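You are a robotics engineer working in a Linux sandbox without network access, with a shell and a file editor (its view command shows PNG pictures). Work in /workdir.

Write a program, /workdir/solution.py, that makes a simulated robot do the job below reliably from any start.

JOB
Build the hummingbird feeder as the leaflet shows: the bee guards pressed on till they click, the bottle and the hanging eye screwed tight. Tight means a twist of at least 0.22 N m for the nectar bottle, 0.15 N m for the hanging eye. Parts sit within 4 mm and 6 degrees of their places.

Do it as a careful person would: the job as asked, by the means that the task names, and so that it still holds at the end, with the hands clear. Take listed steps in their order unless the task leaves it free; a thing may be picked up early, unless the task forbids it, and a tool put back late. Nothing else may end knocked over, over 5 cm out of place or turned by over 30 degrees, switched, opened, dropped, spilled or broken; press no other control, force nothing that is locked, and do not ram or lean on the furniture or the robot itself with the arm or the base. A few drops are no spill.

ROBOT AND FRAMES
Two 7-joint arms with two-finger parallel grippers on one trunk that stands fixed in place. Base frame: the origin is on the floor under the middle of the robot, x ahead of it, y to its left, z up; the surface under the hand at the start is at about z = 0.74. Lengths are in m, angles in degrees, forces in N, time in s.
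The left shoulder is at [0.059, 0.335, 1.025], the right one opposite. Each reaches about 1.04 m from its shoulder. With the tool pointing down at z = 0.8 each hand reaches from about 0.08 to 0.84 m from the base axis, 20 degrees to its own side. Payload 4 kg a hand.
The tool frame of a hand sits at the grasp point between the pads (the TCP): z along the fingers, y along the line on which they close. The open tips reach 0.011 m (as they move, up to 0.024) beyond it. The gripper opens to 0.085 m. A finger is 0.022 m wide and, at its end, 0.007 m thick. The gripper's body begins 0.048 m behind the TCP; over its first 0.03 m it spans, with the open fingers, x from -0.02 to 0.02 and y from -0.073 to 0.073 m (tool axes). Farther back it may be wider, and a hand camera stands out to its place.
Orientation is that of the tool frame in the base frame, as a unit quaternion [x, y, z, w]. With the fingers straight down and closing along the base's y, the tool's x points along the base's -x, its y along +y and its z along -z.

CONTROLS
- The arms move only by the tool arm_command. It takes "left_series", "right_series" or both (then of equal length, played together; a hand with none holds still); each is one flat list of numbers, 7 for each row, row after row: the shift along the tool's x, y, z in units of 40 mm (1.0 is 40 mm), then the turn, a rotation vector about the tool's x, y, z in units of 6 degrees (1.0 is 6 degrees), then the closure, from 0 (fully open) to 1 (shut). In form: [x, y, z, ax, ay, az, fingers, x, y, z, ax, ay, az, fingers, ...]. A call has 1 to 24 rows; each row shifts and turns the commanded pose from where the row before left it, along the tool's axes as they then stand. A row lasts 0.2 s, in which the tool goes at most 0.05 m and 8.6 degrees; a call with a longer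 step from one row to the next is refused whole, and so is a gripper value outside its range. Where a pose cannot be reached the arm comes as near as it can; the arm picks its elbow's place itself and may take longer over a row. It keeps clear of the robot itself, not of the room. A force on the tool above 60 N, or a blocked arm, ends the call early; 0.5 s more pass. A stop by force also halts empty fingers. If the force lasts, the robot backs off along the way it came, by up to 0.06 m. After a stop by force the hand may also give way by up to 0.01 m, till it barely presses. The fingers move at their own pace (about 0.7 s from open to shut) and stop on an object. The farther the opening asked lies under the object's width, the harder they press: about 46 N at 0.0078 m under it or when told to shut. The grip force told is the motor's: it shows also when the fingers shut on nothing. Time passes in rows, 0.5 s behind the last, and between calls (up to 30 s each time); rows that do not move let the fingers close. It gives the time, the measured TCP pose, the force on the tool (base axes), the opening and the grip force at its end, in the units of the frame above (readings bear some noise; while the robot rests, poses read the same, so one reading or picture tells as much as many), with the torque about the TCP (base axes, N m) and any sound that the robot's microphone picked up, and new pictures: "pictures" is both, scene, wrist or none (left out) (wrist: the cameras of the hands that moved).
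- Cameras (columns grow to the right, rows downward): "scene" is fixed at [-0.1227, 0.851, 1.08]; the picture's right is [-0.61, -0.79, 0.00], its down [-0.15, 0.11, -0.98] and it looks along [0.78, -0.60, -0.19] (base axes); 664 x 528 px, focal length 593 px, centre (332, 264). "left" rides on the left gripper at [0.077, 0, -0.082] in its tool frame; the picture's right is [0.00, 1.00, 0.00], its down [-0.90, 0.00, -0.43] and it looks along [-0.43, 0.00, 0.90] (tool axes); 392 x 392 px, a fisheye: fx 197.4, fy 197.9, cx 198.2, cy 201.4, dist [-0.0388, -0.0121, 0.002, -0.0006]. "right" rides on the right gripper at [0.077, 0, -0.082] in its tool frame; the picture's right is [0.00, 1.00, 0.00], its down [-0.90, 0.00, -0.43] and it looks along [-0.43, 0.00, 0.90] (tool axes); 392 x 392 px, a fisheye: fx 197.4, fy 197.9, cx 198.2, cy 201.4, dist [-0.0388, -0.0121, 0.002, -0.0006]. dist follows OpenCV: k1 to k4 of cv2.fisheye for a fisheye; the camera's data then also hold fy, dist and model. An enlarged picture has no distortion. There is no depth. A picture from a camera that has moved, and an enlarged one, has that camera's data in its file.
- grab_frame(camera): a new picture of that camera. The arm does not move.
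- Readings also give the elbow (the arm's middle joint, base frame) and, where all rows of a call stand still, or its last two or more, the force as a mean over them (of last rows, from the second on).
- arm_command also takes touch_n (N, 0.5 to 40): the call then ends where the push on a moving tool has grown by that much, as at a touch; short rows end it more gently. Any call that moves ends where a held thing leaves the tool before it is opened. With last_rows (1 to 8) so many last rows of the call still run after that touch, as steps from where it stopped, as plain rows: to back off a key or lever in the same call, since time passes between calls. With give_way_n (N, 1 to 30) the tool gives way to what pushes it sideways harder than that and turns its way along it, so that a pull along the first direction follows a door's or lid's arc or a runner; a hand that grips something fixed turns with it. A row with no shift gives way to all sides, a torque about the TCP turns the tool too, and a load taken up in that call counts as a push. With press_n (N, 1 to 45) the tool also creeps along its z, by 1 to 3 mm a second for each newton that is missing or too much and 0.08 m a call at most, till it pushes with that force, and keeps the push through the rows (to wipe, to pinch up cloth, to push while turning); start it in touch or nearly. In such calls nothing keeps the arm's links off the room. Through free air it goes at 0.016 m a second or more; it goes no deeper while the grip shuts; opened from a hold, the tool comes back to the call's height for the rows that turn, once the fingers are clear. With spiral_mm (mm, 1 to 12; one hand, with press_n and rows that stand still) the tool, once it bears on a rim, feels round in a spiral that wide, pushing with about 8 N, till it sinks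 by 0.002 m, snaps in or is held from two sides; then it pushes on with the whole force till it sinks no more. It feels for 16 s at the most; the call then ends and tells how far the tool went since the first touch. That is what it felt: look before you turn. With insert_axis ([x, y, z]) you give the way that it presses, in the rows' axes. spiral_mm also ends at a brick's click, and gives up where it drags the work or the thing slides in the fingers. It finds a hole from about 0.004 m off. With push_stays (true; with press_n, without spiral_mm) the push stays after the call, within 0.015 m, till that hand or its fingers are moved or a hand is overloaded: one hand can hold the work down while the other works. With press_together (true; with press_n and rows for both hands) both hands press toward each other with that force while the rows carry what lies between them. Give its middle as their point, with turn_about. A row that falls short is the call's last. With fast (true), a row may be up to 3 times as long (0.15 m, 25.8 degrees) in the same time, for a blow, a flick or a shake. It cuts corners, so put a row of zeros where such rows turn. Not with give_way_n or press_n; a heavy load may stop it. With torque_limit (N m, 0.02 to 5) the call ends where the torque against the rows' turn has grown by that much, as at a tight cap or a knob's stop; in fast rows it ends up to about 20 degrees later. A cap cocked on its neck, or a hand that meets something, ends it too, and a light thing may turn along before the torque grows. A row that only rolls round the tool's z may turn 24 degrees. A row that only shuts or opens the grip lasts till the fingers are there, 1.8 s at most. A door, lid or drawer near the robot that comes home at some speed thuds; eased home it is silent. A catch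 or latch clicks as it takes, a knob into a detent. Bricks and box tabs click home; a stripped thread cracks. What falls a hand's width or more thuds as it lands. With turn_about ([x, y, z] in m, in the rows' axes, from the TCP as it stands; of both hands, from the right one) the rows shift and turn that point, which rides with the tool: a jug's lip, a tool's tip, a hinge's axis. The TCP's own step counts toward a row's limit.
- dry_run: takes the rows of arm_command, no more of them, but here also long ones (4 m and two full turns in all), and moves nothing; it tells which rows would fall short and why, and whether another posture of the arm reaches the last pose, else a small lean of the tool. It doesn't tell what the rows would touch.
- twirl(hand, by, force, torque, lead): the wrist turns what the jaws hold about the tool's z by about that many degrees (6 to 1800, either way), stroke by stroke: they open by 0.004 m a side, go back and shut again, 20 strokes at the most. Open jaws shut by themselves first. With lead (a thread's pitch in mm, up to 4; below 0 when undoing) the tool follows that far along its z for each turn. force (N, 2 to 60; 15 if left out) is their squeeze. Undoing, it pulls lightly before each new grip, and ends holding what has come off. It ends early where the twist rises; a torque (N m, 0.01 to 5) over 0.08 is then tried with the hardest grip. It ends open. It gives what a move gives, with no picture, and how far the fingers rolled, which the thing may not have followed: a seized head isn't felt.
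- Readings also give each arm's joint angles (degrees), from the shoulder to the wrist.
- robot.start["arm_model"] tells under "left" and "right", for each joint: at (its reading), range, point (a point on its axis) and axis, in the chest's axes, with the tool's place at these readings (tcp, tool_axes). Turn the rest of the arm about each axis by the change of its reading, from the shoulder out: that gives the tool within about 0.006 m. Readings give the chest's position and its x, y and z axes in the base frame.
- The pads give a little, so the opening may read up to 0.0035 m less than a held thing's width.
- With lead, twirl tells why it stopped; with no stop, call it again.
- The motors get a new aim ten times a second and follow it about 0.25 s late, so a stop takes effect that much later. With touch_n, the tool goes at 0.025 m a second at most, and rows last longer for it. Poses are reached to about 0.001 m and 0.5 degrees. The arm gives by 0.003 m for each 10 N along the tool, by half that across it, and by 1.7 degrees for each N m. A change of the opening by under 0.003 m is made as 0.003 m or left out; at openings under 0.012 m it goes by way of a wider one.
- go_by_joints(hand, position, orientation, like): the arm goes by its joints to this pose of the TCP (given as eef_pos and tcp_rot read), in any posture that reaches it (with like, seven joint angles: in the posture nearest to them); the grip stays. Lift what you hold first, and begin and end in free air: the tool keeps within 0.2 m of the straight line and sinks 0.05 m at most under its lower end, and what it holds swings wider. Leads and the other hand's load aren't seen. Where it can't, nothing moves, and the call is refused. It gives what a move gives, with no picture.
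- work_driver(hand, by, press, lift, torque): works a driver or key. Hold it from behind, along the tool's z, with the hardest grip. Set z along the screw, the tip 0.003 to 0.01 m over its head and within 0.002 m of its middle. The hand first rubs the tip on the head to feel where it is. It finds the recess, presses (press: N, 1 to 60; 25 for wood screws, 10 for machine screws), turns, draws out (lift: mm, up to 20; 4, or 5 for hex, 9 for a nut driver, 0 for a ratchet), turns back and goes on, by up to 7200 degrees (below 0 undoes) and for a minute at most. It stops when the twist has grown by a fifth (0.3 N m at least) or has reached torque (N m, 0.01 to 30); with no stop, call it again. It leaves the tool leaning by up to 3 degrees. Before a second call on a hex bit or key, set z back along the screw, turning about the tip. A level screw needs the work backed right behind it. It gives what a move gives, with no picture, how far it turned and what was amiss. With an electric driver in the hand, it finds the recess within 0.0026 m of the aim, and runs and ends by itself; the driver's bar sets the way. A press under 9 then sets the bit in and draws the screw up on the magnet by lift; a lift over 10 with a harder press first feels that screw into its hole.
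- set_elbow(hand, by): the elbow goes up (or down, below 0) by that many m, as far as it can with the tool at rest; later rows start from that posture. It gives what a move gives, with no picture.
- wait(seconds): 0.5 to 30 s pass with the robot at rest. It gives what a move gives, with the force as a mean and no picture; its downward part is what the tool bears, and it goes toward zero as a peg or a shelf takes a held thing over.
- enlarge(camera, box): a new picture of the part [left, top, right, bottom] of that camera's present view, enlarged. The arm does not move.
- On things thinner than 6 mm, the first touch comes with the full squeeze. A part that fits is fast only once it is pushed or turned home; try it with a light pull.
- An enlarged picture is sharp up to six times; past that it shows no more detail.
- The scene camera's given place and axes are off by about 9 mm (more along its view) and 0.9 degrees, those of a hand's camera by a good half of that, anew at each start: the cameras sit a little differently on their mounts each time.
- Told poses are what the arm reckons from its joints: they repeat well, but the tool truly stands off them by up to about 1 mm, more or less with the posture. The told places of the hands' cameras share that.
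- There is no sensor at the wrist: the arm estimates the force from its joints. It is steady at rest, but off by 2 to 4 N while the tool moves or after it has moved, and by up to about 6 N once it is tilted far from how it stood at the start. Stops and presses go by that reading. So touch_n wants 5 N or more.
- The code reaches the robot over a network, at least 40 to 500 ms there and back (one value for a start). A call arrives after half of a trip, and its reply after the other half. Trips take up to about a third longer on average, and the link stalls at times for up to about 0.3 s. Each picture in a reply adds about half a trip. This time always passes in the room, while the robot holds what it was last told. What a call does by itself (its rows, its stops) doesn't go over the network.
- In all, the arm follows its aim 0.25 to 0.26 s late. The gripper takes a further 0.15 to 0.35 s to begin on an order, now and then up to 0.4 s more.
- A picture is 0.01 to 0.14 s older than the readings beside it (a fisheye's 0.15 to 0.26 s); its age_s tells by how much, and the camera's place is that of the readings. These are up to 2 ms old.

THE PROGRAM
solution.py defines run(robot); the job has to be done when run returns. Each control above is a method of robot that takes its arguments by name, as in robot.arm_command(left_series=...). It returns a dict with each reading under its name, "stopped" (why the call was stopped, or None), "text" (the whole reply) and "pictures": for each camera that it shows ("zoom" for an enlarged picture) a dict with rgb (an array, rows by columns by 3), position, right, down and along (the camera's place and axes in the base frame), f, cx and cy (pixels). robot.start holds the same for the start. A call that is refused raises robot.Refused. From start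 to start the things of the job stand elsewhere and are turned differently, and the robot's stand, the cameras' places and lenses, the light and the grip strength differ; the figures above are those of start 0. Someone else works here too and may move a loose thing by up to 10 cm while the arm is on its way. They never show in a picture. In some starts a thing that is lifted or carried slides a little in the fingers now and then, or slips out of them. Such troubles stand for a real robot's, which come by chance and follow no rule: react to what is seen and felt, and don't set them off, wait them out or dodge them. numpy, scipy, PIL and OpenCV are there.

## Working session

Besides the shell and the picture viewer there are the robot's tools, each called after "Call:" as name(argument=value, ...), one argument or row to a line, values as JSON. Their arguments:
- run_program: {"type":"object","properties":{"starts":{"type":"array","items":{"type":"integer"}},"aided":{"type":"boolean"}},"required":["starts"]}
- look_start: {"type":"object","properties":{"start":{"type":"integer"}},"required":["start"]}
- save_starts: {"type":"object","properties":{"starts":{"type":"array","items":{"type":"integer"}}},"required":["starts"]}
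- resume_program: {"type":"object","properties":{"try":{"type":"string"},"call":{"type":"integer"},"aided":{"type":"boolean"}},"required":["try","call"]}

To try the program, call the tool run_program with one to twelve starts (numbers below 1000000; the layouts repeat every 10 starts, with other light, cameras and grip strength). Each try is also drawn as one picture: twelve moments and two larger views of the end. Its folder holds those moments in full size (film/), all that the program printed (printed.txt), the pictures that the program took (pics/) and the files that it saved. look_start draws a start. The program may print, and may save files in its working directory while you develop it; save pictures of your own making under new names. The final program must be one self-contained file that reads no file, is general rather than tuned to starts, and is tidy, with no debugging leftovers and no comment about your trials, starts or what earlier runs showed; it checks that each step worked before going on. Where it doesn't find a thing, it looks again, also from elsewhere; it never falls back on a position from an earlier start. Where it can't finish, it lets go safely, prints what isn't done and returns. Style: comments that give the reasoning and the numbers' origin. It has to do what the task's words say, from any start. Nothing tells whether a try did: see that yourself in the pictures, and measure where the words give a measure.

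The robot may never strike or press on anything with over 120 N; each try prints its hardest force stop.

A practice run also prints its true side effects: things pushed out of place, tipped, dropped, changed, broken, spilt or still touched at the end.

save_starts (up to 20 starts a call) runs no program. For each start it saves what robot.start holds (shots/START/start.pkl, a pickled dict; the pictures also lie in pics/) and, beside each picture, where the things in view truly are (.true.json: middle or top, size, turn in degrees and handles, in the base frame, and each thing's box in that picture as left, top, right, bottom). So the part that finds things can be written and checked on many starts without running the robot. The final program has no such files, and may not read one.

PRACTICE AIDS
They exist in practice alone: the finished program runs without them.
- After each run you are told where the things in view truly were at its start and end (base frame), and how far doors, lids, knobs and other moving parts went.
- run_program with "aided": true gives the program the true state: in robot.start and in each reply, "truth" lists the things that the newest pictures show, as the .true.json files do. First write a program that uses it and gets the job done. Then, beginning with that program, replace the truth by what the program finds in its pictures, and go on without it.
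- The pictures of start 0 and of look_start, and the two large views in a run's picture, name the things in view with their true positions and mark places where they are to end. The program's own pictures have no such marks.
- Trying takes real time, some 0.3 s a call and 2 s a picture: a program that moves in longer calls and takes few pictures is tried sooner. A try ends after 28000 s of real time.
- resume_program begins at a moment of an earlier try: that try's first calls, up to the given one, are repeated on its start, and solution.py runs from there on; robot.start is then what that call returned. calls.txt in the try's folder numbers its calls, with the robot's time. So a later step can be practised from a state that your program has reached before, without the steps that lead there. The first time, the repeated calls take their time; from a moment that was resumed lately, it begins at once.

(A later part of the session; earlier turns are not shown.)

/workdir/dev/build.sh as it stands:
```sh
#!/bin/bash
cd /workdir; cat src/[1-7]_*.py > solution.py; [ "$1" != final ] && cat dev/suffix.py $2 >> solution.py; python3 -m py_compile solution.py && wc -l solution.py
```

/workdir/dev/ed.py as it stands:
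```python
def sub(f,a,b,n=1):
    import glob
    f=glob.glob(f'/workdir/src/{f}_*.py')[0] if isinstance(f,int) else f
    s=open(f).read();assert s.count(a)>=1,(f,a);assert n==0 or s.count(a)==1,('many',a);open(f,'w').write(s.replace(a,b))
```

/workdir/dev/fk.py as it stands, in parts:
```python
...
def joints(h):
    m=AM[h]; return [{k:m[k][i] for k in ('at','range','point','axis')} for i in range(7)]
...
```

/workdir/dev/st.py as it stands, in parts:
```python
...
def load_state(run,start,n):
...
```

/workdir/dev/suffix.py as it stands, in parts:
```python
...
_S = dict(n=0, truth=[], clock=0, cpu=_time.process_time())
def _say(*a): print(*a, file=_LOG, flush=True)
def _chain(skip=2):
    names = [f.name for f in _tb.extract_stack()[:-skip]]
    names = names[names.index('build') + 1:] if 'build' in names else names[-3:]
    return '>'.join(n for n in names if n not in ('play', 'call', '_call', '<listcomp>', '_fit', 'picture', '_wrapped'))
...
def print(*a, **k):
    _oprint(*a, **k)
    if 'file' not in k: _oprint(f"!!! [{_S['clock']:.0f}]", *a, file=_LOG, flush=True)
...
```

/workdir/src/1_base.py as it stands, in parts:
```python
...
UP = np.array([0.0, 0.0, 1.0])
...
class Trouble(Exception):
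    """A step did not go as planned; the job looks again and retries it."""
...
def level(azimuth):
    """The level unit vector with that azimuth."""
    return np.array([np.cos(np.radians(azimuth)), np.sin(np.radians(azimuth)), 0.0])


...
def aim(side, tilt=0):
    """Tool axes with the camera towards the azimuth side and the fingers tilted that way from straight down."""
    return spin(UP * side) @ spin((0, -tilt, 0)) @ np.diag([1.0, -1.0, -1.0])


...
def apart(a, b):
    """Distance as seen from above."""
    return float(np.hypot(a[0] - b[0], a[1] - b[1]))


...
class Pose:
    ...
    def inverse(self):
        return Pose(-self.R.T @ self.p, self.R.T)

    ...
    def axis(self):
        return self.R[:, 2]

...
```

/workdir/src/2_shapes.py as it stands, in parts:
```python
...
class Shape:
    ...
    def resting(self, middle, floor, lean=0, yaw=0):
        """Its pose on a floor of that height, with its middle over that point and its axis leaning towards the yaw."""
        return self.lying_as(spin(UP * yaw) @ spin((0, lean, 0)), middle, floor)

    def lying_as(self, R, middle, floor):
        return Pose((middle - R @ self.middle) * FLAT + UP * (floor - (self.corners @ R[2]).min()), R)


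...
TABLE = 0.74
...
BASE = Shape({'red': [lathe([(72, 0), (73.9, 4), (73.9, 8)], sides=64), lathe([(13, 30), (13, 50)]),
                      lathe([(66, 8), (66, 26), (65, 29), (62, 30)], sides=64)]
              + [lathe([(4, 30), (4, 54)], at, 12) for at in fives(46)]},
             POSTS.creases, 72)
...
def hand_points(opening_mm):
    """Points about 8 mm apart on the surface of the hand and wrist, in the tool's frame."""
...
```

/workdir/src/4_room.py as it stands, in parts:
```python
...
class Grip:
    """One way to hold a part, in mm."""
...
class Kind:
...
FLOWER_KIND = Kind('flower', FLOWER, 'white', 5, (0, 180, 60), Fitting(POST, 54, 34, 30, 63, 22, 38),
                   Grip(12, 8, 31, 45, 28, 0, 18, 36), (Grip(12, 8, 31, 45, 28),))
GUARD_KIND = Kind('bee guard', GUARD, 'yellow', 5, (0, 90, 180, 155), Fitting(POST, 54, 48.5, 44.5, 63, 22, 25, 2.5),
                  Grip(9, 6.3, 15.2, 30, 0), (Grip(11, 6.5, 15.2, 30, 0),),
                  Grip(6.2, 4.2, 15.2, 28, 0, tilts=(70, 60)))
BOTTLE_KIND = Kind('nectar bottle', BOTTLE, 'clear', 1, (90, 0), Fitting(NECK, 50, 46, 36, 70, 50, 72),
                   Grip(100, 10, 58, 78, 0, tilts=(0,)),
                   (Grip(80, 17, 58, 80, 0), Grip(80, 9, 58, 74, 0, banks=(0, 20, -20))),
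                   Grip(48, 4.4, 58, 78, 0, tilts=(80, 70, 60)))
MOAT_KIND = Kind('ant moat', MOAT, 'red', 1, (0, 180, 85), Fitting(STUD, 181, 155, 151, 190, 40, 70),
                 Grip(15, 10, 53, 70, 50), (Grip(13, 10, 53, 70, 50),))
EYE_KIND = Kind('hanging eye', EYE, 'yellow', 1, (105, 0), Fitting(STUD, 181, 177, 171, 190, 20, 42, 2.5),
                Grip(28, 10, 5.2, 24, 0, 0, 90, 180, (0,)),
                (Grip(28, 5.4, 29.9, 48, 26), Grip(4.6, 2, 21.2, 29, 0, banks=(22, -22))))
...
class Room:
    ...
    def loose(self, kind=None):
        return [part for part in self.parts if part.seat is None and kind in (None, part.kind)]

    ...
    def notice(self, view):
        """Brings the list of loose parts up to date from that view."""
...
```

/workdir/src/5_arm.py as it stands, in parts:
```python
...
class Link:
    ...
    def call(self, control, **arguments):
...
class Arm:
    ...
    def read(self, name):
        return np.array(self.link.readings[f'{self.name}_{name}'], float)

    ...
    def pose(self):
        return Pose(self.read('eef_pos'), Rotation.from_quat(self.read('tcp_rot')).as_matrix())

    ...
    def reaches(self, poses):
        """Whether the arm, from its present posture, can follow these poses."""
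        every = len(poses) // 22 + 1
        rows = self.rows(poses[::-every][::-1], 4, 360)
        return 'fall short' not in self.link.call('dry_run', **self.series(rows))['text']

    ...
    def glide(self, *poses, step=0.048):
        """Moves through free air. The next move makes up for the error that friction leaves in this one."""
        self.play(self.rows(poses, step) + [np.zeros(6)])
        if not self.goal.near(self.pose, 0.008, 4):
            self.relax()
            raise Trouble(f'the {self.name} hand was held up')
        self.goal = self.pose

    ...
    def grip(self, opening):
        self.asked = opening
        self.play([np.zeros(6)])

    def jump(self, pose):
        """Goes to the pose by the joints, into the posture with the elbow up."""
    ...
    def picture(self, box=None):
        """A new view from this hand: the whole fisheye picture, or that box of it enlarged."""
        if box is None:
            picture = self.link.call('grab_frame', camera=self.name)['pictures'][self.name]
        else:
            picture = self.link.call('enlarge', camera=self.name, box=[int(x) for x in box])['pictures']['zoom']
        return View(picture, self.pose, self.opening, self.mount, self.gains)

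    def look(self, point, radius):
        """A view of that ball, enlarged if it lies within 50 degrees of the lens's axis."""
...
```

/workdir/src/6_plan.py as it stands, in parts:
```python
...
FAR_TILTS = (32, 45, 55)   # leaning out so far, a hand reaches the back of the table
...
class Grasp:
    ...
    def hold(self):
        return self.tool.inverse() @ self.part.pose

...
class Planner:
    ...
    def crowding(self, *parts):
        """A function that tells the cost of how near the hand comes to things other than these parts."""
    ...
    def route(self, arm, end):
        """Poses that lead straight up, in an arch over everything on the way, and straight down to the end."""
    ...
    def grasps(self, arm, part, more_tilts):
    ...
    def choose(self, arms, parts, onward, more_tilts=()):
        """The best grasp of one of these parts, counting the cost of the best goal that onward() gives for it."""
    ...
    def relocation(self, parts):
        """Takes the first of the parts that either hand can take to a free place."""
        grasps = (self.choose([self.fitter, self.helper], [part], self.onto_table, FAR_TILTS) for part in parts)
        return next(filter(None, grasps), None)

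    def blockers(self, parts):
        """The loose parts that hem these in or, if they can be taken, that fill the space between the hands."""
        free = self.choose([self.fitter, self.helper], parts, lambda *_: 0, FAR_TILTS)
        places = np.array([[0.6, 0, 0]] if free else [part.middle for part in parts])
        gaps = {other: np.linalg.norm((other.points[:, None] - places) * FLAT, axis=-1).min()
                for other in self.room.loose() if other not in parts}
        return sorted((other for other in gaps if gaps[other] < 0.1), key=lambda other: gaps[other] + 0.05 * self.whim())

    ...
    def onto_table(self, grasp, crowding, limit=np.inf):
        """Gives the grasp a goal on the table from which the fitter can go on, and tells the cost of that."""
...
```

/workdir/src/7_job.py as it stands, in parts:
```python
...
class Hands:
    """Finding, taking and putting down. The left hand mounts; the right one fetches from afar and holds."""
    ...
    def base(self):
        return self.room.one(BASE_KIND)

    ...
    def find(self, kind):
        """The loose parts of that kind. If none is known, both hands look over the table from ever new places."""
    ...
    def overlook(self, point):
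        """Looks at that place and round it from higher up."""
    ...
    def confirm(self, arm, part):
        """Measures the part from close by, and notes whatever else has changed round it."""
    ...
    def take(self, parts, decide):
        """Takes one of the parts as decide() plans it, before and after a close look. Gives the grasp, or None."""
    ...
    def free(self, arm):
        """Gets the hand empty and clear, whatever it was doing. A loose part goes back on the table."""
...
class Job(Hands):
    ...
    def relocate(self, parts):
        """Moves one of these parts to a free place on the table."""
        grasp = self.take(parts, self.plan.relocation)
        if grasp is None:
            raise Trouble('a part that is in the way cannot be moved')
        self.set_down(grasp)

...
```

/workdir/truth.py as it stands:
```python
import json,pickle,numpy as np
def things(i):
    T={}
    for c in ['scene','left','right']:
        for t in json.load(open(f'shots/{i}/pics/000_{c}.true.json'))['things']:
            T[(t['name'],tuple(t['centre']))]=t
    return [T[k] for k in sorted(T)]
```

```bash
cd /workdir; export OMP_NUM_THREADS=1 OPENBLAS_NUM_THREADS=1
cat > /tmp/t1.py <<'E'
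import sys; sys.path[:0]=['/workdir/dev','/workdir']
from st import *
j=load_state('015',80,346); P=j.plan; R=j.room
g=R.loose(GUARD_KIND)[0]
for kind in (GUARD_KIND,FLOWER_KIND,MOAT_KIND,EYE_KIND,BOTTLE_KIND):
  for lean in kind.leans:
    if lean==0: continue
    g.kind=kind; g.pose=kind.shape.resting(np.array([0.56,0.05,0]),TABLE,lean,-116)
    out=[]
    for x in P.grasps(j.left,g,FAR_TILTS):
        cr=P.crowding(g); axis=g.pose.axis
        ln=np.degrees(np.arctan2(-axis @ level(x.tool.yaw), axis[2])); ln = np.copysign(180, x.tilt) if abs(ln) > 170 else ln
        turn=ln if abs(ln)<110 else np.copysign(100,ln)
        goal=kind.shape.lying_as(aim(0, x.tilt - turn) @ x.hold.R, np.zeros(3), TABLE); tool=goal@x.hold.inverse()
        c=P.onto_table(x,cr)
        out.append(f"t{x.tilt}/l{ln:.0f}/low{(tool(hand_points(x.grip.wide))[:,2].min()-TABLE)*1e3:.1f}/{c:.1f}"+(f">{x.goal.lean:.0f}" if c<np.inf else ''))
    print(kind.name,lean,*sorted(set(out))[:16])
E
python3 /tmp/t1.py
```

```text
bee guard 90 t-15/l-90/low-25.4/5.0>90 t-15/l90/low-128.7/4.5>90 t-30/l-90/low-3.9/5.0>90 t-30/l90/low-207.0/5.2>90 t0/l-90/low-55.0/5.0>90 t0/l90/low-88.0/4.4>90 t20/l-90/low-156.2/5.3>90 t20/l90/low-53.7/4.4>90 t35/l-90/low-230.7/5.5>90 t35/l90/low-24.8/4.4>90 t45/l-90/low-272.9/5.9>90 t45/l90/low-4.0/4.4>90 t57/l-90/low-311.9/5.9>90 t57/l90/low-3.2/4.6>90
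bee guard 180 t-15/l-180/low-51.0/inf t-30/l-180/low-22.8/inf t0/l180/low-112.0/inf t20/l180/low-78.4/inf t35/l180/low-50.1/inf t45/l180/low-28.2/inf t57/l180/low-6.0/inf
bee guard 155 t-15/l-155/low-46.9/inf t-15/l155/low-181.4/inf t-30/l-155/low-19.3/inf t-30/l155/low-251.7/inf t0/l-155/low-97.3/inf t0/l155/low-108.8/inf t20/l-155/low-205.9/inf t20/l155/low-74.5/inf t35/l-155/low-272.1/inf t35/l155/low-46.7/inf t45/l-155/low-306.5/inf t45/l155/low-25.0/inf t57/l-155/low-334.9/inf t57/l155/low-3.0/inf
flower 180 t-15/l-180/low-48.1/inf t-15/l-180/low-48.2/inf t-15/l-180/low-48.4/inf t-15/l-180/low-48.7/inf t-15/l-180/low-48.8/inf t-30/l-180/low-17.9/inf t-30/l-180/low-18.0/inf t-30/l-180/low-18.5/inf t-30/l-180/low-18.6/inf t0/l180/low-105.4/inf t0/l180/low-105.5/inf t0/l180/low-105.6/inf t0/l180/low-105.8/inf t0/l180/low-106.1/inf t0/l180/low-106.2/inf t20/l180/low-74.5/inf
flower 60 t-15/l-60/low1.7/0.6>0 t-15/l60/low-61.8/4.7>60 t-30/l-60/low2.5/0.6>0 t-30/l60/low-84.0/5.3>60 t0/l-60/low-0.6/5.2>60 t0/l60/low-33.0/4.6>60 t20/l-60/low-34.9/5.4>60 t20/l60/low2.8/0.7>0 t35/l-60/low-63.6/5.7>60 t35/l60/low2.8/0.6>0 t45/l-60/low-121.8/5.9>60 t45/l60/low4.0/0.6>0 t57/l-60/low-186.9/5.9>60 t57/l60/low5.5/0.6>0
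ant moat 180 t-15/l-180/low-30.0/inf t-15/l-180/low-30.1/inf t-30/l-180/low-4.6/inf t0/l180/low-93.3/inf t20/l180/low-57.6/inf t35/l180/low-32.8/inf t35/l180/low-32.9/inf t45/l180/low-12.6/inf t57/l180/low13.2/1.8>80
ant moat 85 t-15/l-85/low-15.5/5.4>85 t-15/l85/low-107.0/5.0>85 t-30/l-85/low2.3/0.8>0 t-30/l85/low-179.4/5.4>85 t0/l-85/low-44.4/5.4>85 t0/l85/low-79.0/4.8>85 t20/l-85/low-124.9/5.6>85 t20/l85/low-43.1/4.8>85 t35/l-85/low-203.7/5.9>85 t35/l85/low-13.0/4.8>85 t45/l-85/low-247.8/6.0>85 t45/l85/low1.3/1.0>0 t57/l-85/low-290.1/6.2>85 t57/l85/low1.2/0.8>0
hanging eye 105 t-15/l-105/low-38.7/5.6>105 t-15/l-105/low-67.7/5.3>104 t-15/l-105/low-67.7/5.4>104 t-15/l105/low-193.4/4.9>105 t-15/l105/low-211.8/4.9>104 t-30/l-105/low-13.9/5.5>105 t-30/l-105/low-39.6/5.3>104 t-30/l105/low-256.9/5.6>105 t-30/l105/low-280.0/5.6>104 t0/l-105/low-111.1/5.6>105 t0/l-105/low-134.5/5.3>104 t0/l-105/low-134.5/5.4>104 t0/l105/low-111.1/4.8>105 t0/l105/low-134.5/4.8>104 t20/l-105/low-215.6/5.7>105 t20/l-105/low-236.0/5.5>104
nectar bottle 90 t-15/l-90/low39.4/1.7>0 t-15/l-90/low41.6/1.7>0 t-15/l90/low-55.5/6.5>90 t-15/l90/low-57.7/6.5>90 t-30/l-90/low67.2/1.7>0 t-30/l-90/low68.4/1.7>0 t-30/l90/low-134.5/6.7>90 t-30/l90/low-136.8/6.8>90 t0/l-90/low14.0/2.1>0 t0/l90/low-19.0/5.8>90 t0/l90/low-19.0/5.9>90 t20/l-90/low-83.1/6.6>90 t20/l-90/low-86.1/6.6>90 t20/l90/low11.3/2.4>0 t20/l90/low14.2/2.6>0 t35/l-90/low-157.9/6.8>90
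```

```bash
cd /workdir; for f in runs/01[1235]_start*/log.txt; do awk -v f=$(echo $f | cut -d/ -f2) '/^#[0-9]+/{n=$1; l=$0} /^!!!/ && /left the tool|slid|not where|missed|met some|not go on|sit right|click/{split(l,a," "); print f,n,substr($0,5,70),"|",substr(a[3],length(a[3])-32),a[6]}' $f; done | awk '{k=$1; c[k]++; if(c[k]<=4) print}' | cut -c1-170
```

```text
012_start50 #70 [111] perch ring: stopped in row 5 (left hand): the held thing left th | ng>put_on>line_up>travel>go>glide p=676.4,370.4,832.0
012_start50 #258 [349] flower: the fingers missed the flower | ower>put_on>fetch>take>close>grip p=589.3,98.9,769.7
012_start50 #536 [733] hanging eye: stopped in row 4 (right hand): the held thing left  | on>fetch>set_down>travel>go>glide p=617.7,-61.3,827.2
012_start51 #71 [108] perch ring: it has slid in the fingers | ng>put_on>line_up>travel>go>glide p=627.0,337.9,829.5
012_start51 #113 [158] gasket: the gasket is not where it was seen | put_on>fetch>take>travel>go>glide p=620.8,78.3,827.6
012_start51 #154 [205] flower: the fingers missed the flower | ower>put_on>fetch>take>close>grip p=701.2,114.0,769.5
012_start52 #52 [92] perch ring: the nectar bottle is not where it was seen | oom>relocate>take>travel>go>glide p=606.7,279.3,833.0
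012_start52 #61 [106] perch ring: the nectar bottle is not where it was seen | oom>relocate>take>travel>go>glide p=606.8,276.7,833.5
012_start52 #70 [121] perch ring: the nectar bottle is not where it was seen | oom>relocate>take>travel>go>glide p=605.7,277.8,833.6
012_start52 #79 [134] perch ring: the nectar bottle is not where it was seen | oom>relocate>take>travel>go>glide p=606.4,279.9,834.6
012_start53 #117 [186] gasket: the fingers missed the gasket | sket>put_on>fetch>take>close>grip p=612.2,-25.3,769.0
012_start53 #132 [211] gasket: the fingers missed the gasket | sket>put_on>fetch>take>close>grip p=611.8,-35.2,769.1
012_start53 #145 [234] gasket: the fingers missed the gasket | sket>put_on>fetch>take>close>grip p=600.5,-56.8,770.4
012_start54 #100 [143] gasket: the fingers missed the gasket | sket>put_on>fetch>take>close>grip p=500.9,457.0,770.7
012_start54 #114 [160] gasket: the fingers missed the gasket | sket>put_on>fetch>take>close>grip p=499.9,454.0,769.8
012_start55 #96 [130] gasket: the fingers missed the gasket | sket>put_on>fetch>take>close>grip p=530.6,363.3,769.9
012_start55 #111 [147] gasket: the fingers missed the gasket | sket>put_on>fetch>take>close>grip p=512.2,347.7,765.0
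012_start56 #51 [73] perch ring: the nectar bottle is not where it was seen | oom>relocate>take>travel>go>glide p=538.4,76.0,907.9
012_start56 #367 [452] nectar bottle: the nectar bottle is not where it was seen | put_on>fetch>take>travel>go>glide p=534.7,-39.3,830.9
012_start56 #375 [459] nectar bottle: the nectar bottle is not where it was seen | put_on>fetch>take>travel>go>glide p=535.3,-39.4,830.7
012_start56 #383 [466] nectar bottle: the nectar bottle is not where it was seen | put_on>fetch>take>travel>go>glide p=524.6,-42.4,909.2
012_start57 #172 [272] gasket: the fingers missed the gasket | sket>put_on>fetch>take>close>grip p=591.4,317.9,769.5
012_start57 #229 [347] flower: the flower is not where it was seen | put_on>fetch>take>travel>go>glide p=525.4,73.8,830.4
012_start57 #439 [625] nectar bottle: the nectar bottle is not where it was seen | put_on>fetch>take>travel>go>glide p=766.1,-298.6,831.8
012_start57 #447 [637] nectar bottle: the nectar bottle is not where it was seen | put_on>fetch>take>travel>go>glide p=767.4,-297.5,831.3
013_start58 #368 [553] bee guard: the fingers missed the bee guard | uard>put_on>fetch>take>close>grip p=589.7,-23.0,769.5
013_start62 #377 [539] nectar bottle: stopped in row 5 (left hand): the held thing left | on>put_on>line_up>travel>go>glide p=604.9,408.1,911.8
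013_start63 #161 [257] gasket: it does not sit right | step>fit_gasket>glide p=691.1,225.1,845.8
013_start63 #170 [267] gasket: the gasket is not where it was seen | put_on>fetch>take>travel>go>glide p=687.1,228.4,857.6
013_start64 #63 [98] perch ring: the perch ring is not where it was seen | put_on>fetch>take>travel>go>glide p=620.1,502.1,826.7
013_start65 #100 [124] gasket: stopped in row 3 (left hand): the held thing left the to | step>fit_gasket>glide p=686.1,281.7,855.1
013_start65 #465 [596] hanging eye: stopped in row 6 (left hand): the held thing left t | on>put_on>line_up>travel>go>glide p=646.0,144.4,892.1
013_start67 #150 [203] flower: the flower is not where it was seen | put_on>fetch>take>travel>go>glide p=618.1,5.0,829.1
013_start67 #503 [644] hanging eye: the fingers missed the hanging eye | w_on>put_on>fetch>take>close>grip p=719.3,-3.4,771.6
013_start67 #518 [663] hanging eye: the fingers missed the hanging eye | w_on>put_on>fetch>take>close>grip p=721.8,-6.1,771.2
013_start68 #235 [320] flower: the flower is not where it was seen | put_on>fetch>take>travel>go>glide p=449.3,37.4,823.4
013_start68 #253 [349] flower: stopped in row 8 (right hand): the held thing left the t | on>fetch>set_down>travel>go>glide p=615.2,-201.7,830.6
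013_start68 #440 [619] bee guard: stopped in row 8 (right hand): the held thing left th | on>fetch>set_down>travel>go>glide p=672.5,-139.5,830.1
013_start68 #829 [1222] bee guard: the fingers missed the nectar bottle | on>fetch>relocate>take>close>grip p=597.1,-22.3,852.9
015_start71 #566 [806] nectar bottle: stopped in row 16 (left hand): the held thing lef | on>put_on>line_up>travel>go>glide p=647.0,409.6,916.8
015_start71 #685 [1015] hanging eye: stopped in row 5 (right hand): the held thing left | on>fetch>set_down>travel>go>glide p=618.6,-11.8,826.9
015_start74 #317 [373] bee guard: the bee guard is not where it was seen | put_on>fetch>take>travel>go>glide p=860.7,-44.2,829.6
015_start76 #251 [308] gasket: stopped in row 11 (left hand): the held thing left the t | et>put_on>line_up>travel>go>glide p=459.7,327.5,1049.1
015_start77 #543 [793] hanging eye: stopped in row 7 (left hand): the held thing left t | on>put_on>line_up>travel>go>glide p=665.4,324.9,878.1
015_start78 #166 [187] flower: the flower is not where it was seen | put_on>fetch>take>travel>go>glide p=551.0,389.1,829.1
015_start79 #93 [124] gasket: stopped in row 1 (left hand): the held thing left the to | sket>put_on>fetch>take>close>grip p=533.5,434.0,770.0
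015_start80 #187 [312] flower: the fingers missed the flower | ower>put_on>fetch>take>close>grip p=686.5,-172.0,769.2
```

```bash
cd /workdir/dev; export OMP_NUM_THREADS=1 OPENBLAS_NUM_THREADS=1
python3 - <<'E'
from ed import sub
# grips for parts on their heads
sub(4,"""    lying: tuple = ()     # best first
""","""    lying: tuple = ()     # best first
    inverted: Grip = None   # for a part that lies on its head
""")
sub(4,"""BASE_KIND = Kind('feeder base', BASE, 'red', 1, (0,), anchor=""","""BASE_KIND = Kind('feeder base', BASE, 'red', 1, (0,), anchor=""")
sub(4,"""Grip(12, 8, 31, 45, 28, 0, 18, 36), (Grip(12, 8, 31, 45, 28),))""","""Grip(12, 8, 31, 45, 28, 0, 18, 36), (Grip(12, 8, 31, 45, 28),), Grip(4.5, 4.5, 19.2, 33, 16))""")
sub(4,"""(Grip(11, 6.5, 15.2, 30, 0),),
                  Grip(6.2, 4.2, 15.2, 28, 0, tilts=(70, 60)))""","""(Grip(9, 6.5, 15.2, 30, 0),), Grip(6, 6, 15.2, 30, 0),
                  anchor=Grip(6.2, 4.2, 15.2, 28, 0, tilts=(70, 60)))""")
sub(4,"""                   Grip(48, 4.4, 58, 78, 0, tilts=(80, 70, 60)))""","""                   anchor=Grip(48, 4.4, 58, 78, 0, tilts=(80, 70, 60)))""")
sub(4,"""(Grip(13, 10, 53, 70, 50),))""","""(Grip(13, 10, 53, 70, 50),), Grip(10, 8, 52, 70, 49))""")
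sub(6,"""            grips, tilts = part.kind.lying, (45, 57, 35, 20, 0, -15, -30)
""","""            grips, tilts = part.kind.lying if pose.lean < 130 else [part.kind.inverted], (45, 57, 35, 20, 0, -15, -30)
""")
sub(6,"""        ways = [(0, lean if abs(lean) < 110 else np.copysign(100, lean))] + [(4, 0)] * int(20 < abs(lean) < 170)
        stances = [(cost, shape.lying_as(aim(side, grasp.tilt - turn) @ grasp.hold.R, np.zeros(3), TABLE))
                   for cost, turn in ways for side in range(0, 360, 20)]
        stances = [(cost, goal, goal @ grasp.hold.inverse()) for cost, goal in stances]
        stances = [entry for entry in stances if entry[2](hand_points(grasp.grip.wide))[:, 2].min() > TABLE]
""","""        ways = [(0, lean - np.copysign(85, lean) * (abs(lean) > 130))] + [(4, 0)] * int(20 < abs(lean) < 170)
        stances = []
        for (cost, turn), side in product(ways, range(0, 360, 20)):
            goal = shape.lying_as(aim(side, grasp.tilt - turn) @ grasp.hold.R, np.zeros(3), TABLE)
            tool = goal @ grasp.hold.inverse()
            # Where the fingertips end up lower than a small part, it is let go that little over the table.
            lift = max(0, TABLE + 0.0003 - tool(hand_points(grasp.grip.wide))[:, 2].min())
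            if lift < 0.008:
                stances.append((cost + lift / 0.004, goal + UP * lift, tool + UP * lift))
""")
sub(6,"""    def relocation(self, parts):
        \"\"\"Takes the first of the parts that either hand can take to a free place.\"\"\"
        grasps = (self.choose([self.fitter, self.helper], [part], self.onto_table, FAR_TILTS) for part in parts)
        return next(filter(None, grasps), None)
""","""    def relocation(self, parts, arms=None):
        \"\"\"Takes the first of the parts that either hand can take to a free place.\"\"\"
        grasps = (self.choose(arms or [self.fitter, self.helper], [part], self.onto_table, FAR_TILTS) for part in parts)
        return next(filter(None, grasps), None)

    def clearance(self, parts):
        \"\"\"The same, but by the fitter if it can: the helper would only put the part between the hands again.\"\"\"
        return self.relocation(parts, [self.fitter]) or self.relocation(parts)
""")
sub(7,"""    def relocate(self, parts):
        \"\"\"Moves one of these parts to a free place on the table.\"\"\"
        grasp = self.take(parts, self.plan.relocation)
""","""    def relocate(self, parts, decide):
        \"\"\"Moves one of these parts to a free place on the table.\"\"\"
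        grasp = self.take(parts, decide)
""")
sub(7,"""        for _ in range(6):
            parts = self.find(kind)
            grasp = self.take(parts, self.plan.next_move)
            if grasp is None:
                self.relocate(self.plan.blockers(parts))
""","""        checked = False
        for _ in range(8):
            parts = self.find(kind)
            grasp = self.take(parts, self.plan.next_move)
            if grasp is None and not checked:   # they may lie otherwise than it seemed from afar
                checked = True
                for part in parts:
                    self.confirm(self.overlook(part.middle), part)
            elif grasp is None:
                self.relocate(self.plan.blockers(parts), self.plan.clearance)
""")
sub(7,"""            self.relocate(parts)

    def draw_near""","""            self.relocate(parts, self.plan.relocation)

    def draw_near""")
sub(7,"""        \"\"\"Looks at that place and round it from higher up.\"\"\"""","""        \"\"\"Looks at that place and round it from higher up, and gives the arm that did.\"\"\"""")
sub(7,"""        self.room.notice(arm.look(point, 0.14))
        self.room.notice(arm.picture())
""","""        self.room.notice(arm.look(point, 0.14))
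        self.room.notice(arm.picture())
        return arm
""")
# wrist
sub(5,"""    def holds(self, grip):""","""    @property
    def flipped(self):
        \"\"\"Whether the forearm has rolled over, which puts the last joint half a turn from where it is expected.\"\"\"
        return abs(self.read('joint angles')[4]) > 95

    def holds(self, grip):""")
sub(7,"""        way = self.plan.route(arm, end)
        if not arm.reaches(way):
            # A stop in free air, with the elbow up and the wrist unwound, opens most ways.
            hub = Pose(np.array([0.46, 0.33 * arm.side, 1.05]), aim(0, 10))
            ways = [self.plan.route(arm, hub)] + [[arm.goal + UP * rise] for rise in (0.25, 0.15, 0.08)]
            way = next(filter(arm.reaches, ways), None)
            if way:
                arm.glide(*way)
                arm.jump(hub)
            way = self.plan.route(arm, end)
            if not arm.reaches(way):
                raise Trouble(f'the {arm.name} hand finds no way')
        arm.glide(*way)
""","""        way = self.plan.route(arm, end)
        if arm.reaches(way):
            arm.glide(*way)
            if arm.load or not arm.flipped:
                return
        self.unwind(arm)
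        way = self.plan.route(arm, end)
        if not arm.reaches(way):
            raise Trouble(f'the {arm.name} hand finds no way')
        arm.glide(*way)

    def unwind(self, arm):
        \"\"\"Stops high over the table and gets the elbow up and the wrist to mid-range, which opens most ways.\"\"\"
        hub = Pose(np.array([0.58, 0.33 * arm.side, 1.08]), aim(0, 25))
        ways = [self.plan.route(arm, end) for end in (hub, Pose(hub.p, arm.goal.R))]
        ways += [[arm.goal + UP * rise] for rise in (0.3, 0.2, 0.12)]
        way = next(filter(arm.reaches, ways), None)
        if way is None:
            raise Trouble(f'the {arm.name} arm is stuck')
        arm.glide(*way)
        if arm.flipped:   # the forearm rolls back without swinging the hand about only while the wrist is straight
            arm.raise_elbow()
            arm.jump(Pose(hub.p + (0.13, 0, 0.18), aim(0, 74)))
        arm.jump(hub)
""")
sub(5,"""    def viewpoint(self""","""    def raise_elbow(self):
        self.link.call('set_elbow', hand=self.name, by=0.4)

    def viewpoint(self""")
sub(7,"""    def free(self, arm):
        \"\"\"Gets the hand empty and clear, whatever it was doing. A loose part goes back on the table.\"\"\"
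""","""    def free(self, arm, here):
        \"\"\"Gets the hand empty and clear. A loose part goes to a free place on the table, or else down right here.\"\"\"
""")
sub(7,"""                if self.plan.onto_table(grasp, self.plan.crowding(part)) < np.inf:""","""                if not here and self.plan.onto_table(grasp, self.plan.crowding(part)) < np.inf:""")
sub(7,"""            for _ in range(4):
                with suppress(Trouble):
                    self.free(arm)
""","""            for attempt in range(6):
                with suppress(Trouble):
                    self.free(arm, attempt > 2)
""")
E
./build.sh; cd ..; python3 /tmp/t1.py | cut -c1-700 | head -7; python3 dev/fk.py | tail -14; grep -n "jump" runs/015_start79/log.txt | cut -c1-330 | head
```

```text
2117 solution.py
bee guard 90 t-15/l-90/low-27.4/5.0>90 t-15/l90/low-130.7/4.5>90 t-30/l-90/low-5.9/2.2>0 t-30/l90/low-209.0/5.3>90 t0/l-90/low-57.0/5.0>90 t0/l90/low-90.0/4.4>90 t20/l-90/low-158.2/5.3>90 t20/l90/low-55.7/4.4>90 t35/l-90/low-232.7/5.5>90 t35/l90/low-26.8/4.4>90 t45/l-90/low-274.9/5.9>90 t45/l90/low-6.0/2.1>0 t57/l-90/low-313.9/5.9>90 t57/l90/low-5.2/1.8>0
bee guard 180 t-15/l-180/low-48.0/inf t-30/l-180/low-21.9/inf t0/l180/low-112.5/inf t20/l180/low-76.0/inf t35/l180/low-49.7/inf t45/l180/low-28.6/inf t57/l180/low-7.5/3.0>85
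bee guard 155 t-15/l-155/low-46.8/2.6>85 t-15/l155/low-186.5/4.7>155 t-30/l-155/low-20.8/3.0>85 t-30/l155/low-255.3/5.3>155 t0/l-155/low-99.9/5.0>155 t0/l155/low-111.3/4.5>155 t20/l-155/low-210.6/5.3>155 t20/l155/low-74.9/4.5>155 t35/l-155/low-275.3/5.5>155 t35/l155/low-48.6/2.4>85 t45/l-155/low-309.1/5.9>155 t45/l155/low-27.5/1.8>85 t57/l-155/low-336.6/6.5>155 t57/l155/low-6.3/0.7>85
flower 180 t-15/l-180/low-43.9/inf t-15/l-180/low-44.0/inf t-15/l-180/low-44.2/inf t-15/l-180/low-44.5/inf t-15/l-180/low-44.6/inf t-30/l-180/low-16.7/3.4>85 t-30/l-180/low-16.8/3.5>85 t-30/l-180/low-16.9/3.5>85 t-30/l-180/low-17.4/3.6>85 t-30/l-180/low-17.5/3.6>85 t0/l180/low-106.4/inf t0/l180/low-106.5/inf t0/l180/low-106.7/inf t0/l180/low-107.0/inf t0/l180/low-107.1/inf t20/l180/low-71.7/inf
flower 60 t-15/l-60/low1.7/0.6>0 t-15/l60/low-61.8/4.7>60 t-30/l-60/low2.5/0.6>0 t-30/l60/low-84.0/5.3>60 t0/l-60/low-0.6/1.0>0 t0/l60/low-33.0/4.6>60 t20/l-60/low-34.9/5.4>60 t20/l60/low2.8/0.7>0 t35/l-60/low-63.6/5.7>60 t35/l60/low2.8/0.6>0 t45/l-60/low-121.8/5.9>60 t45/l60/low4.0/0.6>0 t57/l-60/low-186.9/5.9>60 t57/l60/low5.5/0.6>0
ant moat 180 t-15/l-180/low-30.7/inf t-30/l-180/low-4.0/2.4>85 t0/l180/low-93.6/inf t0/l180/low-93.7/inf t20/l180/low-56.9/inf t35/l180/low-32.5/inf t35/l180/low-32.6/inf t45/l180/low-12.7/2.4>85 t45/l180/low-12.8/2.4>85 t57/l180/low12.5/1.7>85
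ant moat 85 t-15/l-85/low-15.5/5.4>85 t-15/l85/low-107.0/5.0>85 t-30/l-85/low2.3/0.8>0 t-30/l85/low-179.4/5.4>85 t0/l-85/low-44.4/5.4>85 t0/l85/low-79.0/4.8>85 t20/l-85/low-124.9/5.6>85 t20/l85/low-43.1/4.8>85 t35/l-85/low-203.7/5.9>85 t35/l85/low-13.0/4.8>85 t45/l-85/low-247.8/6.0>85 t45/l85/low1.3/1.0>0 t57/l-85/low-290.1/6.2>85 t57/l85/low1.2/0.8>0
l fit_eye 169 swivel [-85. -71. -25.  66.  81.] elbow z min 1.03 j6 [-86. -37.  73.] j5 max 171.0
l go 23 swivel [-32. -22. -15.  34.  73.] elbow z min 1.28 j6 [-95.  68.  69.] j5 max 126.0
28 ['61', '64', '65', '71', '72', '73', '74', '75', '79'] [('61', '538', '29,53,15,106,-124,51,150'), ('61', '541', '27,53,15,104,-118,52,148'), ('64', '477', '22,50,8,114,-125,51,159'), ('65', '445', '73,60,50,122,-166,46,127'), ('65', '448', '83,65,56,120,-171,34,116'), ('65', '475', '40,61,66,119,-113,82,130'), ('65', '481', '75,69,65,117,-133,30,74'), ('65', '485', '80,66,67,122,-132,30,74')]
r begin 161 swivel [-3.  1. 31. 42. 44.] elbow z min 1.23 j6 [39. 46. 65.] j5 max 50.0
r fit_flower 58 swivel [-16. -16.  15.  39.  56.] elbow z min 1.17 j6 [-14.  -9.  52.] j5 max 88.0
r fit_guard 143 swivel [-45. -19.  -1.  27.  65.] elbow z min 1.1 j6 [-42.  -2.  16.] j5 max 53.0
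r fit_bottle 93 swivel [-56.   9.  30. 101. 114.] elbow z min 0.81 j6 [-71. -53.  45.] j5 max 59.0
r fit_moat 19 swivel [-10.  -8.  12.  31.  43.] elbow z min 1.37 j6 [68. 68. 69.] j5 max 35.0
r fit_eye 103 swivel [-55. -38.  32.  64.  91.] elbow z min 1.01 j6 [-73. -70.  50.] j5 max 114.0
r go 16 swivel [ 3.  3. 14. 31. 32.] elbow z min 1.4 j6 [67. 68. 69.] j5 max 27.0
r fit_ring 120 swivel [-12.   9.  24.  51.  81.] elbow z min 1.07 j6 [-5. 31. 56.] j5 max 59.0
r recover 62 swivel [-37.  -5.  18.  35.  36.] elbow z min 1.16 j6 [-77.  14.  69.] j5 max 150.0
r fit_gasket 167 swivel [-47. -17.  10.  59.  91.] elbow z min 1.04 j6 [-73.   7.  36.] j5 max 150.0
8 ['63', '73'] [('63', '244', '3,45,-31,107,101,6,-74'), ('63', '247', '31,40,10,101,127,-19,-112'), ('63', '251', '69,57,52,99,119,-26,-170'), ('63', '255', '72,58,59,98,117,-32,-168'), ('63', '257', '15,30,76,97,150,-77,-134'), ('63', '266', '67,24,95,102,150,-73,-146'), ('73', '501', '8,51,-33,105,114,46,-127'), ('73', '504', '9,52,-33,104,110,48,-126')]
1:#1 [7] begin>survey>jump l n=0 p=500.3,420.0,1040.6 yaw=-0 tilt=24.8 F=2.9,-1.3,-1.6 T=0.27,0.21,0.04 w=85.3 gf=0 q=-31,5,-16,108,-7,43,20  
2:#2 [17] begin>survey>jump r n=0 p=500.0,-200.3,1040.0 yaw=0 tilt=24.8 F=-0.4,-1.3,-0.8 T=0.48,0.00,0.15 w=85.3 gf=0 q=2,8,-24,106,18,46,-35  
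508:REFUSED step>fit_eye>screw_on>put_on>line_up>travel>go>jump go_by_joints was refused: it found no way there; nothing moved
512:REFUSED recover>free>set_down>travel>go>jump go_by_joints was refused: it found no way there; nothing moved
515:REFUSED recover>free>set_down>travel>go>jump go_by_joints was refused: it found no way there; nothing moved
518:REFUSED recover>free>set_down>travel>go>jump go_by_joints was refused: it found no way there; nothing moved
521:REFUSED recover>free>set_down>travel>go>jump go_by_joints was refused: it found no way there; nothing moved
```

```bash
cd /workdir; cat > dev/chaos.py <<'E'

# ---- dev only: lets go of a carried part on the way, to exercise the recovery
import zlib as _z
_CH = dict(rng=None, count={})
_PDROP = {'perch ring': 0.3, 'gasket': 0.3, 'flower': 0.2, 'bee guard': 0.2, 'nectar bottle': 0.25, 'ant moat': 0.35, 'hanging eye': 0.25}
_ogo = Hands.go
def _go(self, arm, end):
    if _CH['rng'] is None:
        _CH['rng'] = np.random.default_rng(_z.crc32(self.link.robot.start['pictures']['left']['rgb'].tobytes()))
    rng, part = _CH['rng'], arm.load
    if part and part.seat is None and apart(arm.goal.p, end.p) > 0.06 and 'recover' not in _chain():
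        name = part.kind.name
        if _CH['count'].get(name, 0) < (2 if part.kind.count > 1 else 1) and rng.random() < _PDROP[name]:
            way = self.plan.route(arm, end)
            if arm.reaches(way):
                _CH['count'][name] = _CH['count'].get(name, 0) + 1
                rows = arm.rows(way); k = int(rng.integers(1, len(rows)))
                units = [0.04] * 3 + [6] * 3
                shut, wide = 1 - arm.asked / arm.FULL_OPENING, max(0, 1 - (arm.opening + 0.008) / arm.FULL_OPENING)
                rows = rows[:k + 3] + [np.zeros(6)] * 2
                flat = [[round(float(x), 6) for x in (*(row / units), shut if i < k else wide)] for i, row in enumerate(rows)]
                cut = max(0, len(flat) - 24)
                for some in filter(None, (flat[:cut], flat[cut:])):
                    self.link.call('arm_command', **{f'{arm.name}_series': sum(some, [])})
                arm.goal = arm.pose; arm.asked = arm.opening
                self.link.call('wait', seconds=1.5)
                before = [t['centre'] for t in _S['truth']]
                self.link.call('grab_frame', camera='scene')
                T = [t for t in _S['truth'] if t['name'].endswith(name)]
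                T = sorted(T, key=lambda t: apart(t['centre'], arm.pose.p))[:2]
                raise Trouble(f"CHAOS {k}/{len(arm.rows(way))} hand {apart(arm.pose.p, self.base.pose.p):.3f} from base; " + '; '.join(f"{t['centre']} tilt {t['tilt']} r={apart(t['centre'], self.base.pose.p):.3f}" for t in T))
    return _ogo(self, arm, end)
_go.__name__ = 'go'
Hands.go = _go
Job.PATIENCE = 7
E
dev/build.sh x dev/chaos.py; cat dev/mk.sh; export OMP_NUM_THREADS=1 OPENBLAS_NUM_THREADS=1; grep -n "def \|class " dev/mock.py
```

```text
2152 solution.py
#!/bin/bash
# mk.sh trouble starts...
cd /workdir; export OMP_NUM_THREADS=1 OPENBLAS_NUM_THREADS=1; t=$1; shift
printf '%s\n' "$@" | xargs -P 2 -I{} sh -c "timeout 280 python3 dev/mock.py $t {} > /tmp/mock_{}.txt 2>&1"
for n in "$@"; do cat /tmp/mock_$n.txt | grep -v -E "mounted (flower|perch|gasket|ant)|engaged|left takes (flower|bee|gasket|perch|ant|feeder)|right takes bee guard.*0.792|hand in (gasket|feeder base)$|takes (nectar|hanging).*tilt 0 " | uniq | cut -c1-200; done
14:def eqs(shape):
20:def depth(t,P):
28:class T:
29:    def __init__(s,kind,pose): s.kind,s.pose,s.seat,s.wound,s.click,s.excess=kind,pose,None,0,False,0
31:    def middle(s): return s.pose(s.kind.shape.middle)
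32:class H: pass
33:class Mock:
34:    class Refused(Exception): pass
35:    def __init__(s,n,trouble=0):
50:    def say(s,*a): print(f'   [{s.clock:.0f}] MOCK',*a)
51:    def enter(s): d=time.process_time()-s.t0;s.cpu+=d;s.clock+=d+0.25;s.ncall+=1
52:    def leave(s,r): s.t0=time.process_time();return r
53:    def reply(s,stopped=None,text=''):
59:    def render(s,name,bx=None):
68:        def fill(P,c):
97:    def grab_frame(s,camera): s.enter();return s.leave({'text':'','stopped':None,'pictures':{camera:s.render(camera)}})
98:    def enlarge(s,camera,box): s.enter();return s.leave({'text':'','stopped':None,'pictures':{'zoom':s.render(camera,box)}})
99:    def parse(s,k):
103:    def ok(s,h,pose,j7):
106:    def dry_run(s,**k):
112:    def go_by_joints(s,hand,position,orientation,like):
116:    def put(s,h,p):
119:    def setbase(s,p):
123:    def spigot(s,t,pose):
129:    def floor(s,t):
134:    def blocked(s,h,p):
161:    def fingers(s,h,w):
179:    def other(s,h): return s.h['left' if h.name=='right' else 'right']
180:    def release(s,h):
190:    def drift(s,t):
193:    def shove(s,t,far=0.1):
200:    def arm_command(s,touch_n=None,**k):
```

```bash
cd /workdir; export OMP_NUM_THREADS=1 OPENBLAS_NUM_THREADS=1; sed -i 's/^    def go_by_joints(s,hand/    def set_elbow(s,hand,by): s.enter();return s.leave(s.reply())\n&/' dev/mock.py; dev/build.sh final; dev/mk.sh 1 3 8 | tail -30; ls runs/015_start79/state*eye*; sed -n 503,508p runs/015_start79/log.txt | cut -c1-250; sed -n '505,600p' runs/015_start79/calls.txt | cut -c1-80 | tail -3
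```

```text
2020 solution.py
nectar bottle: the fingers missed it
   [600] MOCK left takes nectar bottle w=57.6 shift=0.0 [0.73  0.249 0.855] tilt 80 j7 4
nectar bottle: the nectar bottle is not where it was seen
   [621] MOCK MOVED feeder base [0.063 0.047 0.   ]
nectar bottle: it cannot be taken hold of again
   [643] MOCK left takes nectar bottle w=57.6 shift=0.0 [0.754 0.302 0.855] tilt 80 j7 6
nectar bottle: the nectar bottle is not where it was seen
Not done: nectar bottle, ant moat, hanging eye
=== 3: clock 712 cpu 25 calls 536 pics 182 real 43; mounted 14 clicks 5 tight []
=== start 8
   [228] MOCK right takes flower w=30.9 shift=0.4 [ 0.653 -0.414  0.747] tilt 28 j7 -88
   [237] MOCK right puts flower [ 0.595 -0.025  0.747] fall -0.0 lean 0
   [280] MOCK MOVED flower [ 0.004 -0.078  0.   ]
flower: the flower is not where it was seen
   [306] MOCK right takes flower w=31.2 shift=0.6 [ 0.879 -0.329  0.747] tilt 36 j7 -20
   [314] MOCK right puts flower [ 0.595 -0.026  0.747] fall -0.0 lean 0
   [484] MOCK MOVED bee guard [-0.019 -0.068  0.   ]
bee guard: the bee guard is not where it was seen
   [495] MOCK right takes bee guard w=14.7 shift=0.1 [ 0.795 -0.393  0.747] tilt 28 j7 -55
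   [504] MOCK right puts bee guard [ 0.595 -0.025  0.748] fall -0.0 lean 0
   [553] MOCK left takes nectar bottle w=57.6 shift=0.1 [ 0.751 -0.004  0.769] tilt 57 j7 -20
   [563] MOCK left puts nectar bottle [0.655 0.455 0.813] fall -0.0 lean 0
   [715] MOCK right takes hanging eye w=29.1 shift=0.2 [ 0.689 -0.167  0.747] tilt 57 j7 1
   [725] MOCK right puts hanging eye [ 0.595 -0.025  0.761] fall 0.0 lean 0
   [756] MOCK DRIFT
   [823] MOCK MOVED feeder base [-0.041 -0.058  0.   ]
hanging eye: the fingers missed it
hanging eye: the moat has wandered off its axis
The feeder is built.
=== 8: clock 1057 cpu 28 calls 740 pics 186 real 50; mounted 16 clicks 5 tight [np.float64(0.46), np.float64(0.52)]
runs/015_start79/state_0454_fit_eye.pkl
#489 [609] step>fit_eye>screw_on>put_on>fetch>take>close>travel>go>glide l n=2 p=623.6,396.3,841.9 yaw=13 tilt=-0.1 F=0.8,0.5,0.0 T=-0.10,-0.03,-0.08 w=23.9 gf=0 q=-37,69,-76,75,-115,-83,133  
#490 [612] step>fit_eye>screw_on>put_on>fetch>take>close>feel l n=13 p=624.5,396.6,782.1 yaw=13 tilt=0.3 F=0.9,0.1,1.4 T=-0.01,0.25,-0.04 w=23.9 gf=0 q=-37,73,-72,78,-111,-77,131  
#491 [613] step>fit_eye>screw_on>put_on>fetch>take>close>grip l n=1 p=624.5,396.6,782.2 yaw=13 tilt=0.2 F=1.2,-0.3,1.3 T=0.03,0.26,-0.03 w=6.1 gf=33 q=-37,73,-72,78,-111,-77,131  
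#492 step>fit_eye>screw_on>put_on>line_up>travel>go>reaches DRY 'left hand would fall short: row 5, 6, 7, 8, 9, 10, 11, 12, 13 (row 5: joint 7 at its end (1 is at the shoulder); short by 0.021 m and 12.0 degrees; another posture of the arm reaches th
#494 [616] step>fit_eye>screw_on>put_on>line_up>travel>go>glide l n=11 p=459.4,329.9,1049.4 yaw=0 tilt=10.3 F=-1.0,-1.0,-1.5 T=0.40,-0.20,0.14 w=6.1 gf=33 q=-56,43,-104,99,-130,-86,130  
REFUSED step>fit_eye>screw_on>put_on>line_up>travel>go>jump go_by_joints was refused: it found no way there; nothing moved
506 622.4 s arm_command
507 622.6 s dry_run
508 624.8 s arm_command
```

```bash
cd /workdir; export OMP_NUM_THREADS=1 OPENBLAS_NUM_THREADS=1; grep -n -A40 "mounted bee" /tmp/mock_3.txt | tail -32 | cut -c1-160; sed -n 189,199p dev/mock.py
```

```text
        t.pose=t.kind.shape.resting(t.middle,TABLE,lean,azimuth(t.pose.axis) if lean else t.pose.yaw)
        if any(o is not t and apart(o.middle,t.middle)<0.7*(o.kind.shape.radius+t.kind.shape.radius) for o in s.things) and fall>0.01: s.shove(t,0.16)
    def drift(s,t):
        if t.kind is EYE_KIND and s.trouble and s.rng.random()<0.6:
            o=[o for o in s.things if o.kind is MOAT_KIND][0];o.seat=o.seat+level(s.rng.uniform(0,360))*0.0042;s.say('DRIFT')
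    def shove(s,t,far=0.1):
        for _ in range(200):
            d=level(s.rng.uniform(0,360))*s.rng.uniform(0.04,far);c=t.middle+d
            if 0.5<c[0]<0.9 and all(o is t or (t is s.base and o.seat is not None) or apart(o.middle,c)>o.kind.shape.radius+t.kind.shape.radius+0.005 for o in s.things):
                if t is s.base: s.setbase(t.pose+d)
                else: t.pose=t.pose+d
```

```bash
cd /workdir; cat > dev/b_unw.py <<'E'
def body(j):
    a = j.left; a.goal = a.pose; a.asked = 0
    _say('q', a.read('joint angles'), a.flipped)
    j.unwind(a)
    _say('q', a.read('joint angles'), a.flipped)
E
python3 dev/mkres.py 015 79 454 dev/b_unw.py
```

```text
2152 solution.py
```

Call:
resume_program(
  try="015_start79",
  call=491,
  aided=true,
)

```text
start 79: the program crashed; ended at 620 s after 7 calls; force stops 0; side effects: hf hanger is still touched; picture: runs/016_start79/film.png
truly, at the start (base frame, m): feeder base middle [0.69, 0.2, 0.767], turned -90.0 degrees; perch ring middle [0.743, 0.448, 0.747], turned 51.0 degrees; gasket middle [0.53, 0.447, 0.743], turned -104.0 degrees; feeder flower middle [0.522, 0.115, 0.747], turned -104.0 degrees; feeder flower middle [0.57, -0.306, 0.747], turned 89.0 degrees; feeder flower middle [0.848, -0.001, 0.747], turned -114.0 degrees; feeder flower middle [0.693, -0.205, 0.747], turned -10.0 degrees; feeder flower middle [0.566, -0.074, 0.747], turned 84.0 degrees; ant moat middle [0.528, 0.202, 0.75], turned 23.0 degrees; bee guard middle [0.663, -0.094, 0.747], turned 50.0 degrees; bee guard middle [0.826, 0.151, 0.747], turned -96.0 degrees; bee guard middle [0.589, 0.047, 0.747], turned 92.0 degrees; bee guard middle [0.566, 0.087, 0.747], turned -174.0 degrees; bee guard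 middle [0.576, 0.002, 0.747], turned -103.0 degrees; nectar bottle middle [0.726, 0.041, 0.769], turned 20.0 degrees; hanging eye middle [0.506, -0.038, 0.748], turned 137.0 degrees
truly, at the end (base frame, m): feeder base middle [0.705, 0.198, 0.767], turned -123.0 degrees; perch ring middle [0.704, 0.197, 0.755], turned 20.0 degrees; gasket middle [0.705, 0.198, 0.773], turned -166.0 degrees; feeder flower middle [0.666, 0.222, 0.777], turned -123.0 degrees; feeder flower middle [0.716, 0.242, 0.777], turned 21.0 degrees; feeder flower middle [0.75, 0.2, 0.777], turned 166.0 degrees; feeder flower middle [0.669, 0.168, 0.777], turned 20.0 degrees; ant moat middle [0.705, 0.199, 0.901], turned 0.0 degrees; bee guard middle [0.669, 0.169, 0.792], turned -158.0 degrees; bee guard middle [0.751, 0.2, 0.792], turned 23.0 degrees; bee guard middle [0.666, 0.223, 0.792], turned 146.0 degrees; bee guard middle [0.717, 0.242, 0.792], turned -124.0 degrees; nectar bottle middle [0.705, 0.198, 0.848], turned 0.0 degrees; hanging eye middle [0.588, 0.33, 1.062], turned 0.0 degrees
Traceback (most recent call last):
  File "solution.py", line 2148, in run
    body(_resume(robot))
    ~~~~^^^^^^^^^^^^^^^^
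  File "solution.py", line 2143, in body
    j.unwind(a)
    ~~~~~~~~^^^
  File "solution.py", line 1395, in unwind
    arm.jump(Pose(hub.p + (0.13, 0, 0.18), aim(0, 74)))
    ~~~~~~~~^^^^^^^^^^^^^^^^^^^^^^^^^^^^^^^^^^^^^^^^^^^
  File "solution.py", line 1043, in jump
    reply = self.link.call('go_by_joints', hand=self.name, position=pose.p.tolist(), like=[float(x) for x in like],
  File "solution.py", line 2038, in _call
    r = _ocall(self, control, **a)
  File "solution.py", line 869, in call
    raise Trouble(f'{control} was refused: {refusal}') from None
<run_path>.Trouble: go_by_joints was refused: it found no way there; nothing moved
```

```bash
cd /workdir; cut -c1-260 runs/016_start79/log.txt | head -8; tail -32 /tmp/mock_3.txt | cut -c1-160; python3 - <<'E'
import sys; sys.path[:0]=['/workdir/dev']
from fk import *
print([j['range'] for j in joints('left')])
E
```

```text
q [ -36.8   72.8  -72.4   77.7 -110.7  -77.2  131. ] True
#5 [617] unwind>glide l n=10 p=580.0,330.2,1080.9 yaw=-0 tilt=25.0 F=1.4,0.6,-1.1 T=0.06,-0.18,-0.12 w=6.1 gf=33 q=-50,45,-98,91,-118,-78,133  
#6 [620] body>unwind>raise_elbow l n=0 p=580.3,330.4,1080.0 yaw=-0 tilt=25.0 F=0.8,-0.6,-0.2 T=0.07,0.02,0.12 w=6.1 gf=32 q=-28,15,-36,92,-167,-52,170  ['left hand out of reach, approached as far as the arm can: row 1']
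REFUSED body>unwind>jump go_by_joints was refused: it found no way there; nothing moved
Traceback (most recent call last):
  File "solution.py", line 2148, in run
    body(_resume(robot))
    ~~~~^^^^^^^^^^^^^^^^
nectar bottle: the fingers missed it
   [600] MOCK left takes nectar bottle w=57.6 shift=0.0 [0.73  0.249 0.855] tilt 80 j7 4
nectar bottle: the nectar bottle is not where it was seen
   [621] MOCK MOVED feeder base [0.063 0.047 0.   ]
nectar bottle: it cannot be taken hold of again
   [643] MOCK left takes nectar bottle w=57.6 shift=0.0 [0.754 0.302 0.855] tilt 80 j7 6
nectar bottle: the nectar bottle is not where it was seen
nectar bottle: the nectar bottle is not where it was seen
nectar bottle: the nectar bottle is not where it was seen
nectar bottle: the nectar bottle is not where it was seen
nectar bottle: the nectar bottle is not where it was seen
nectar bottle: the nectar bottle is not where it was seen
Not done: nectar bottle, ant moat, hanging eye
=== 3: clock 712 cpu 25 calls 536 pics 182 real 43; mounted 14 clicks 5 tight []
[[-175.0, 175.0], [-126.0, 126.0], [-175.0, 175.0], [2.0, 145.0], [-175.0, 175.0], [-117.0, 117.0], [-175.0, 175.0]]
```

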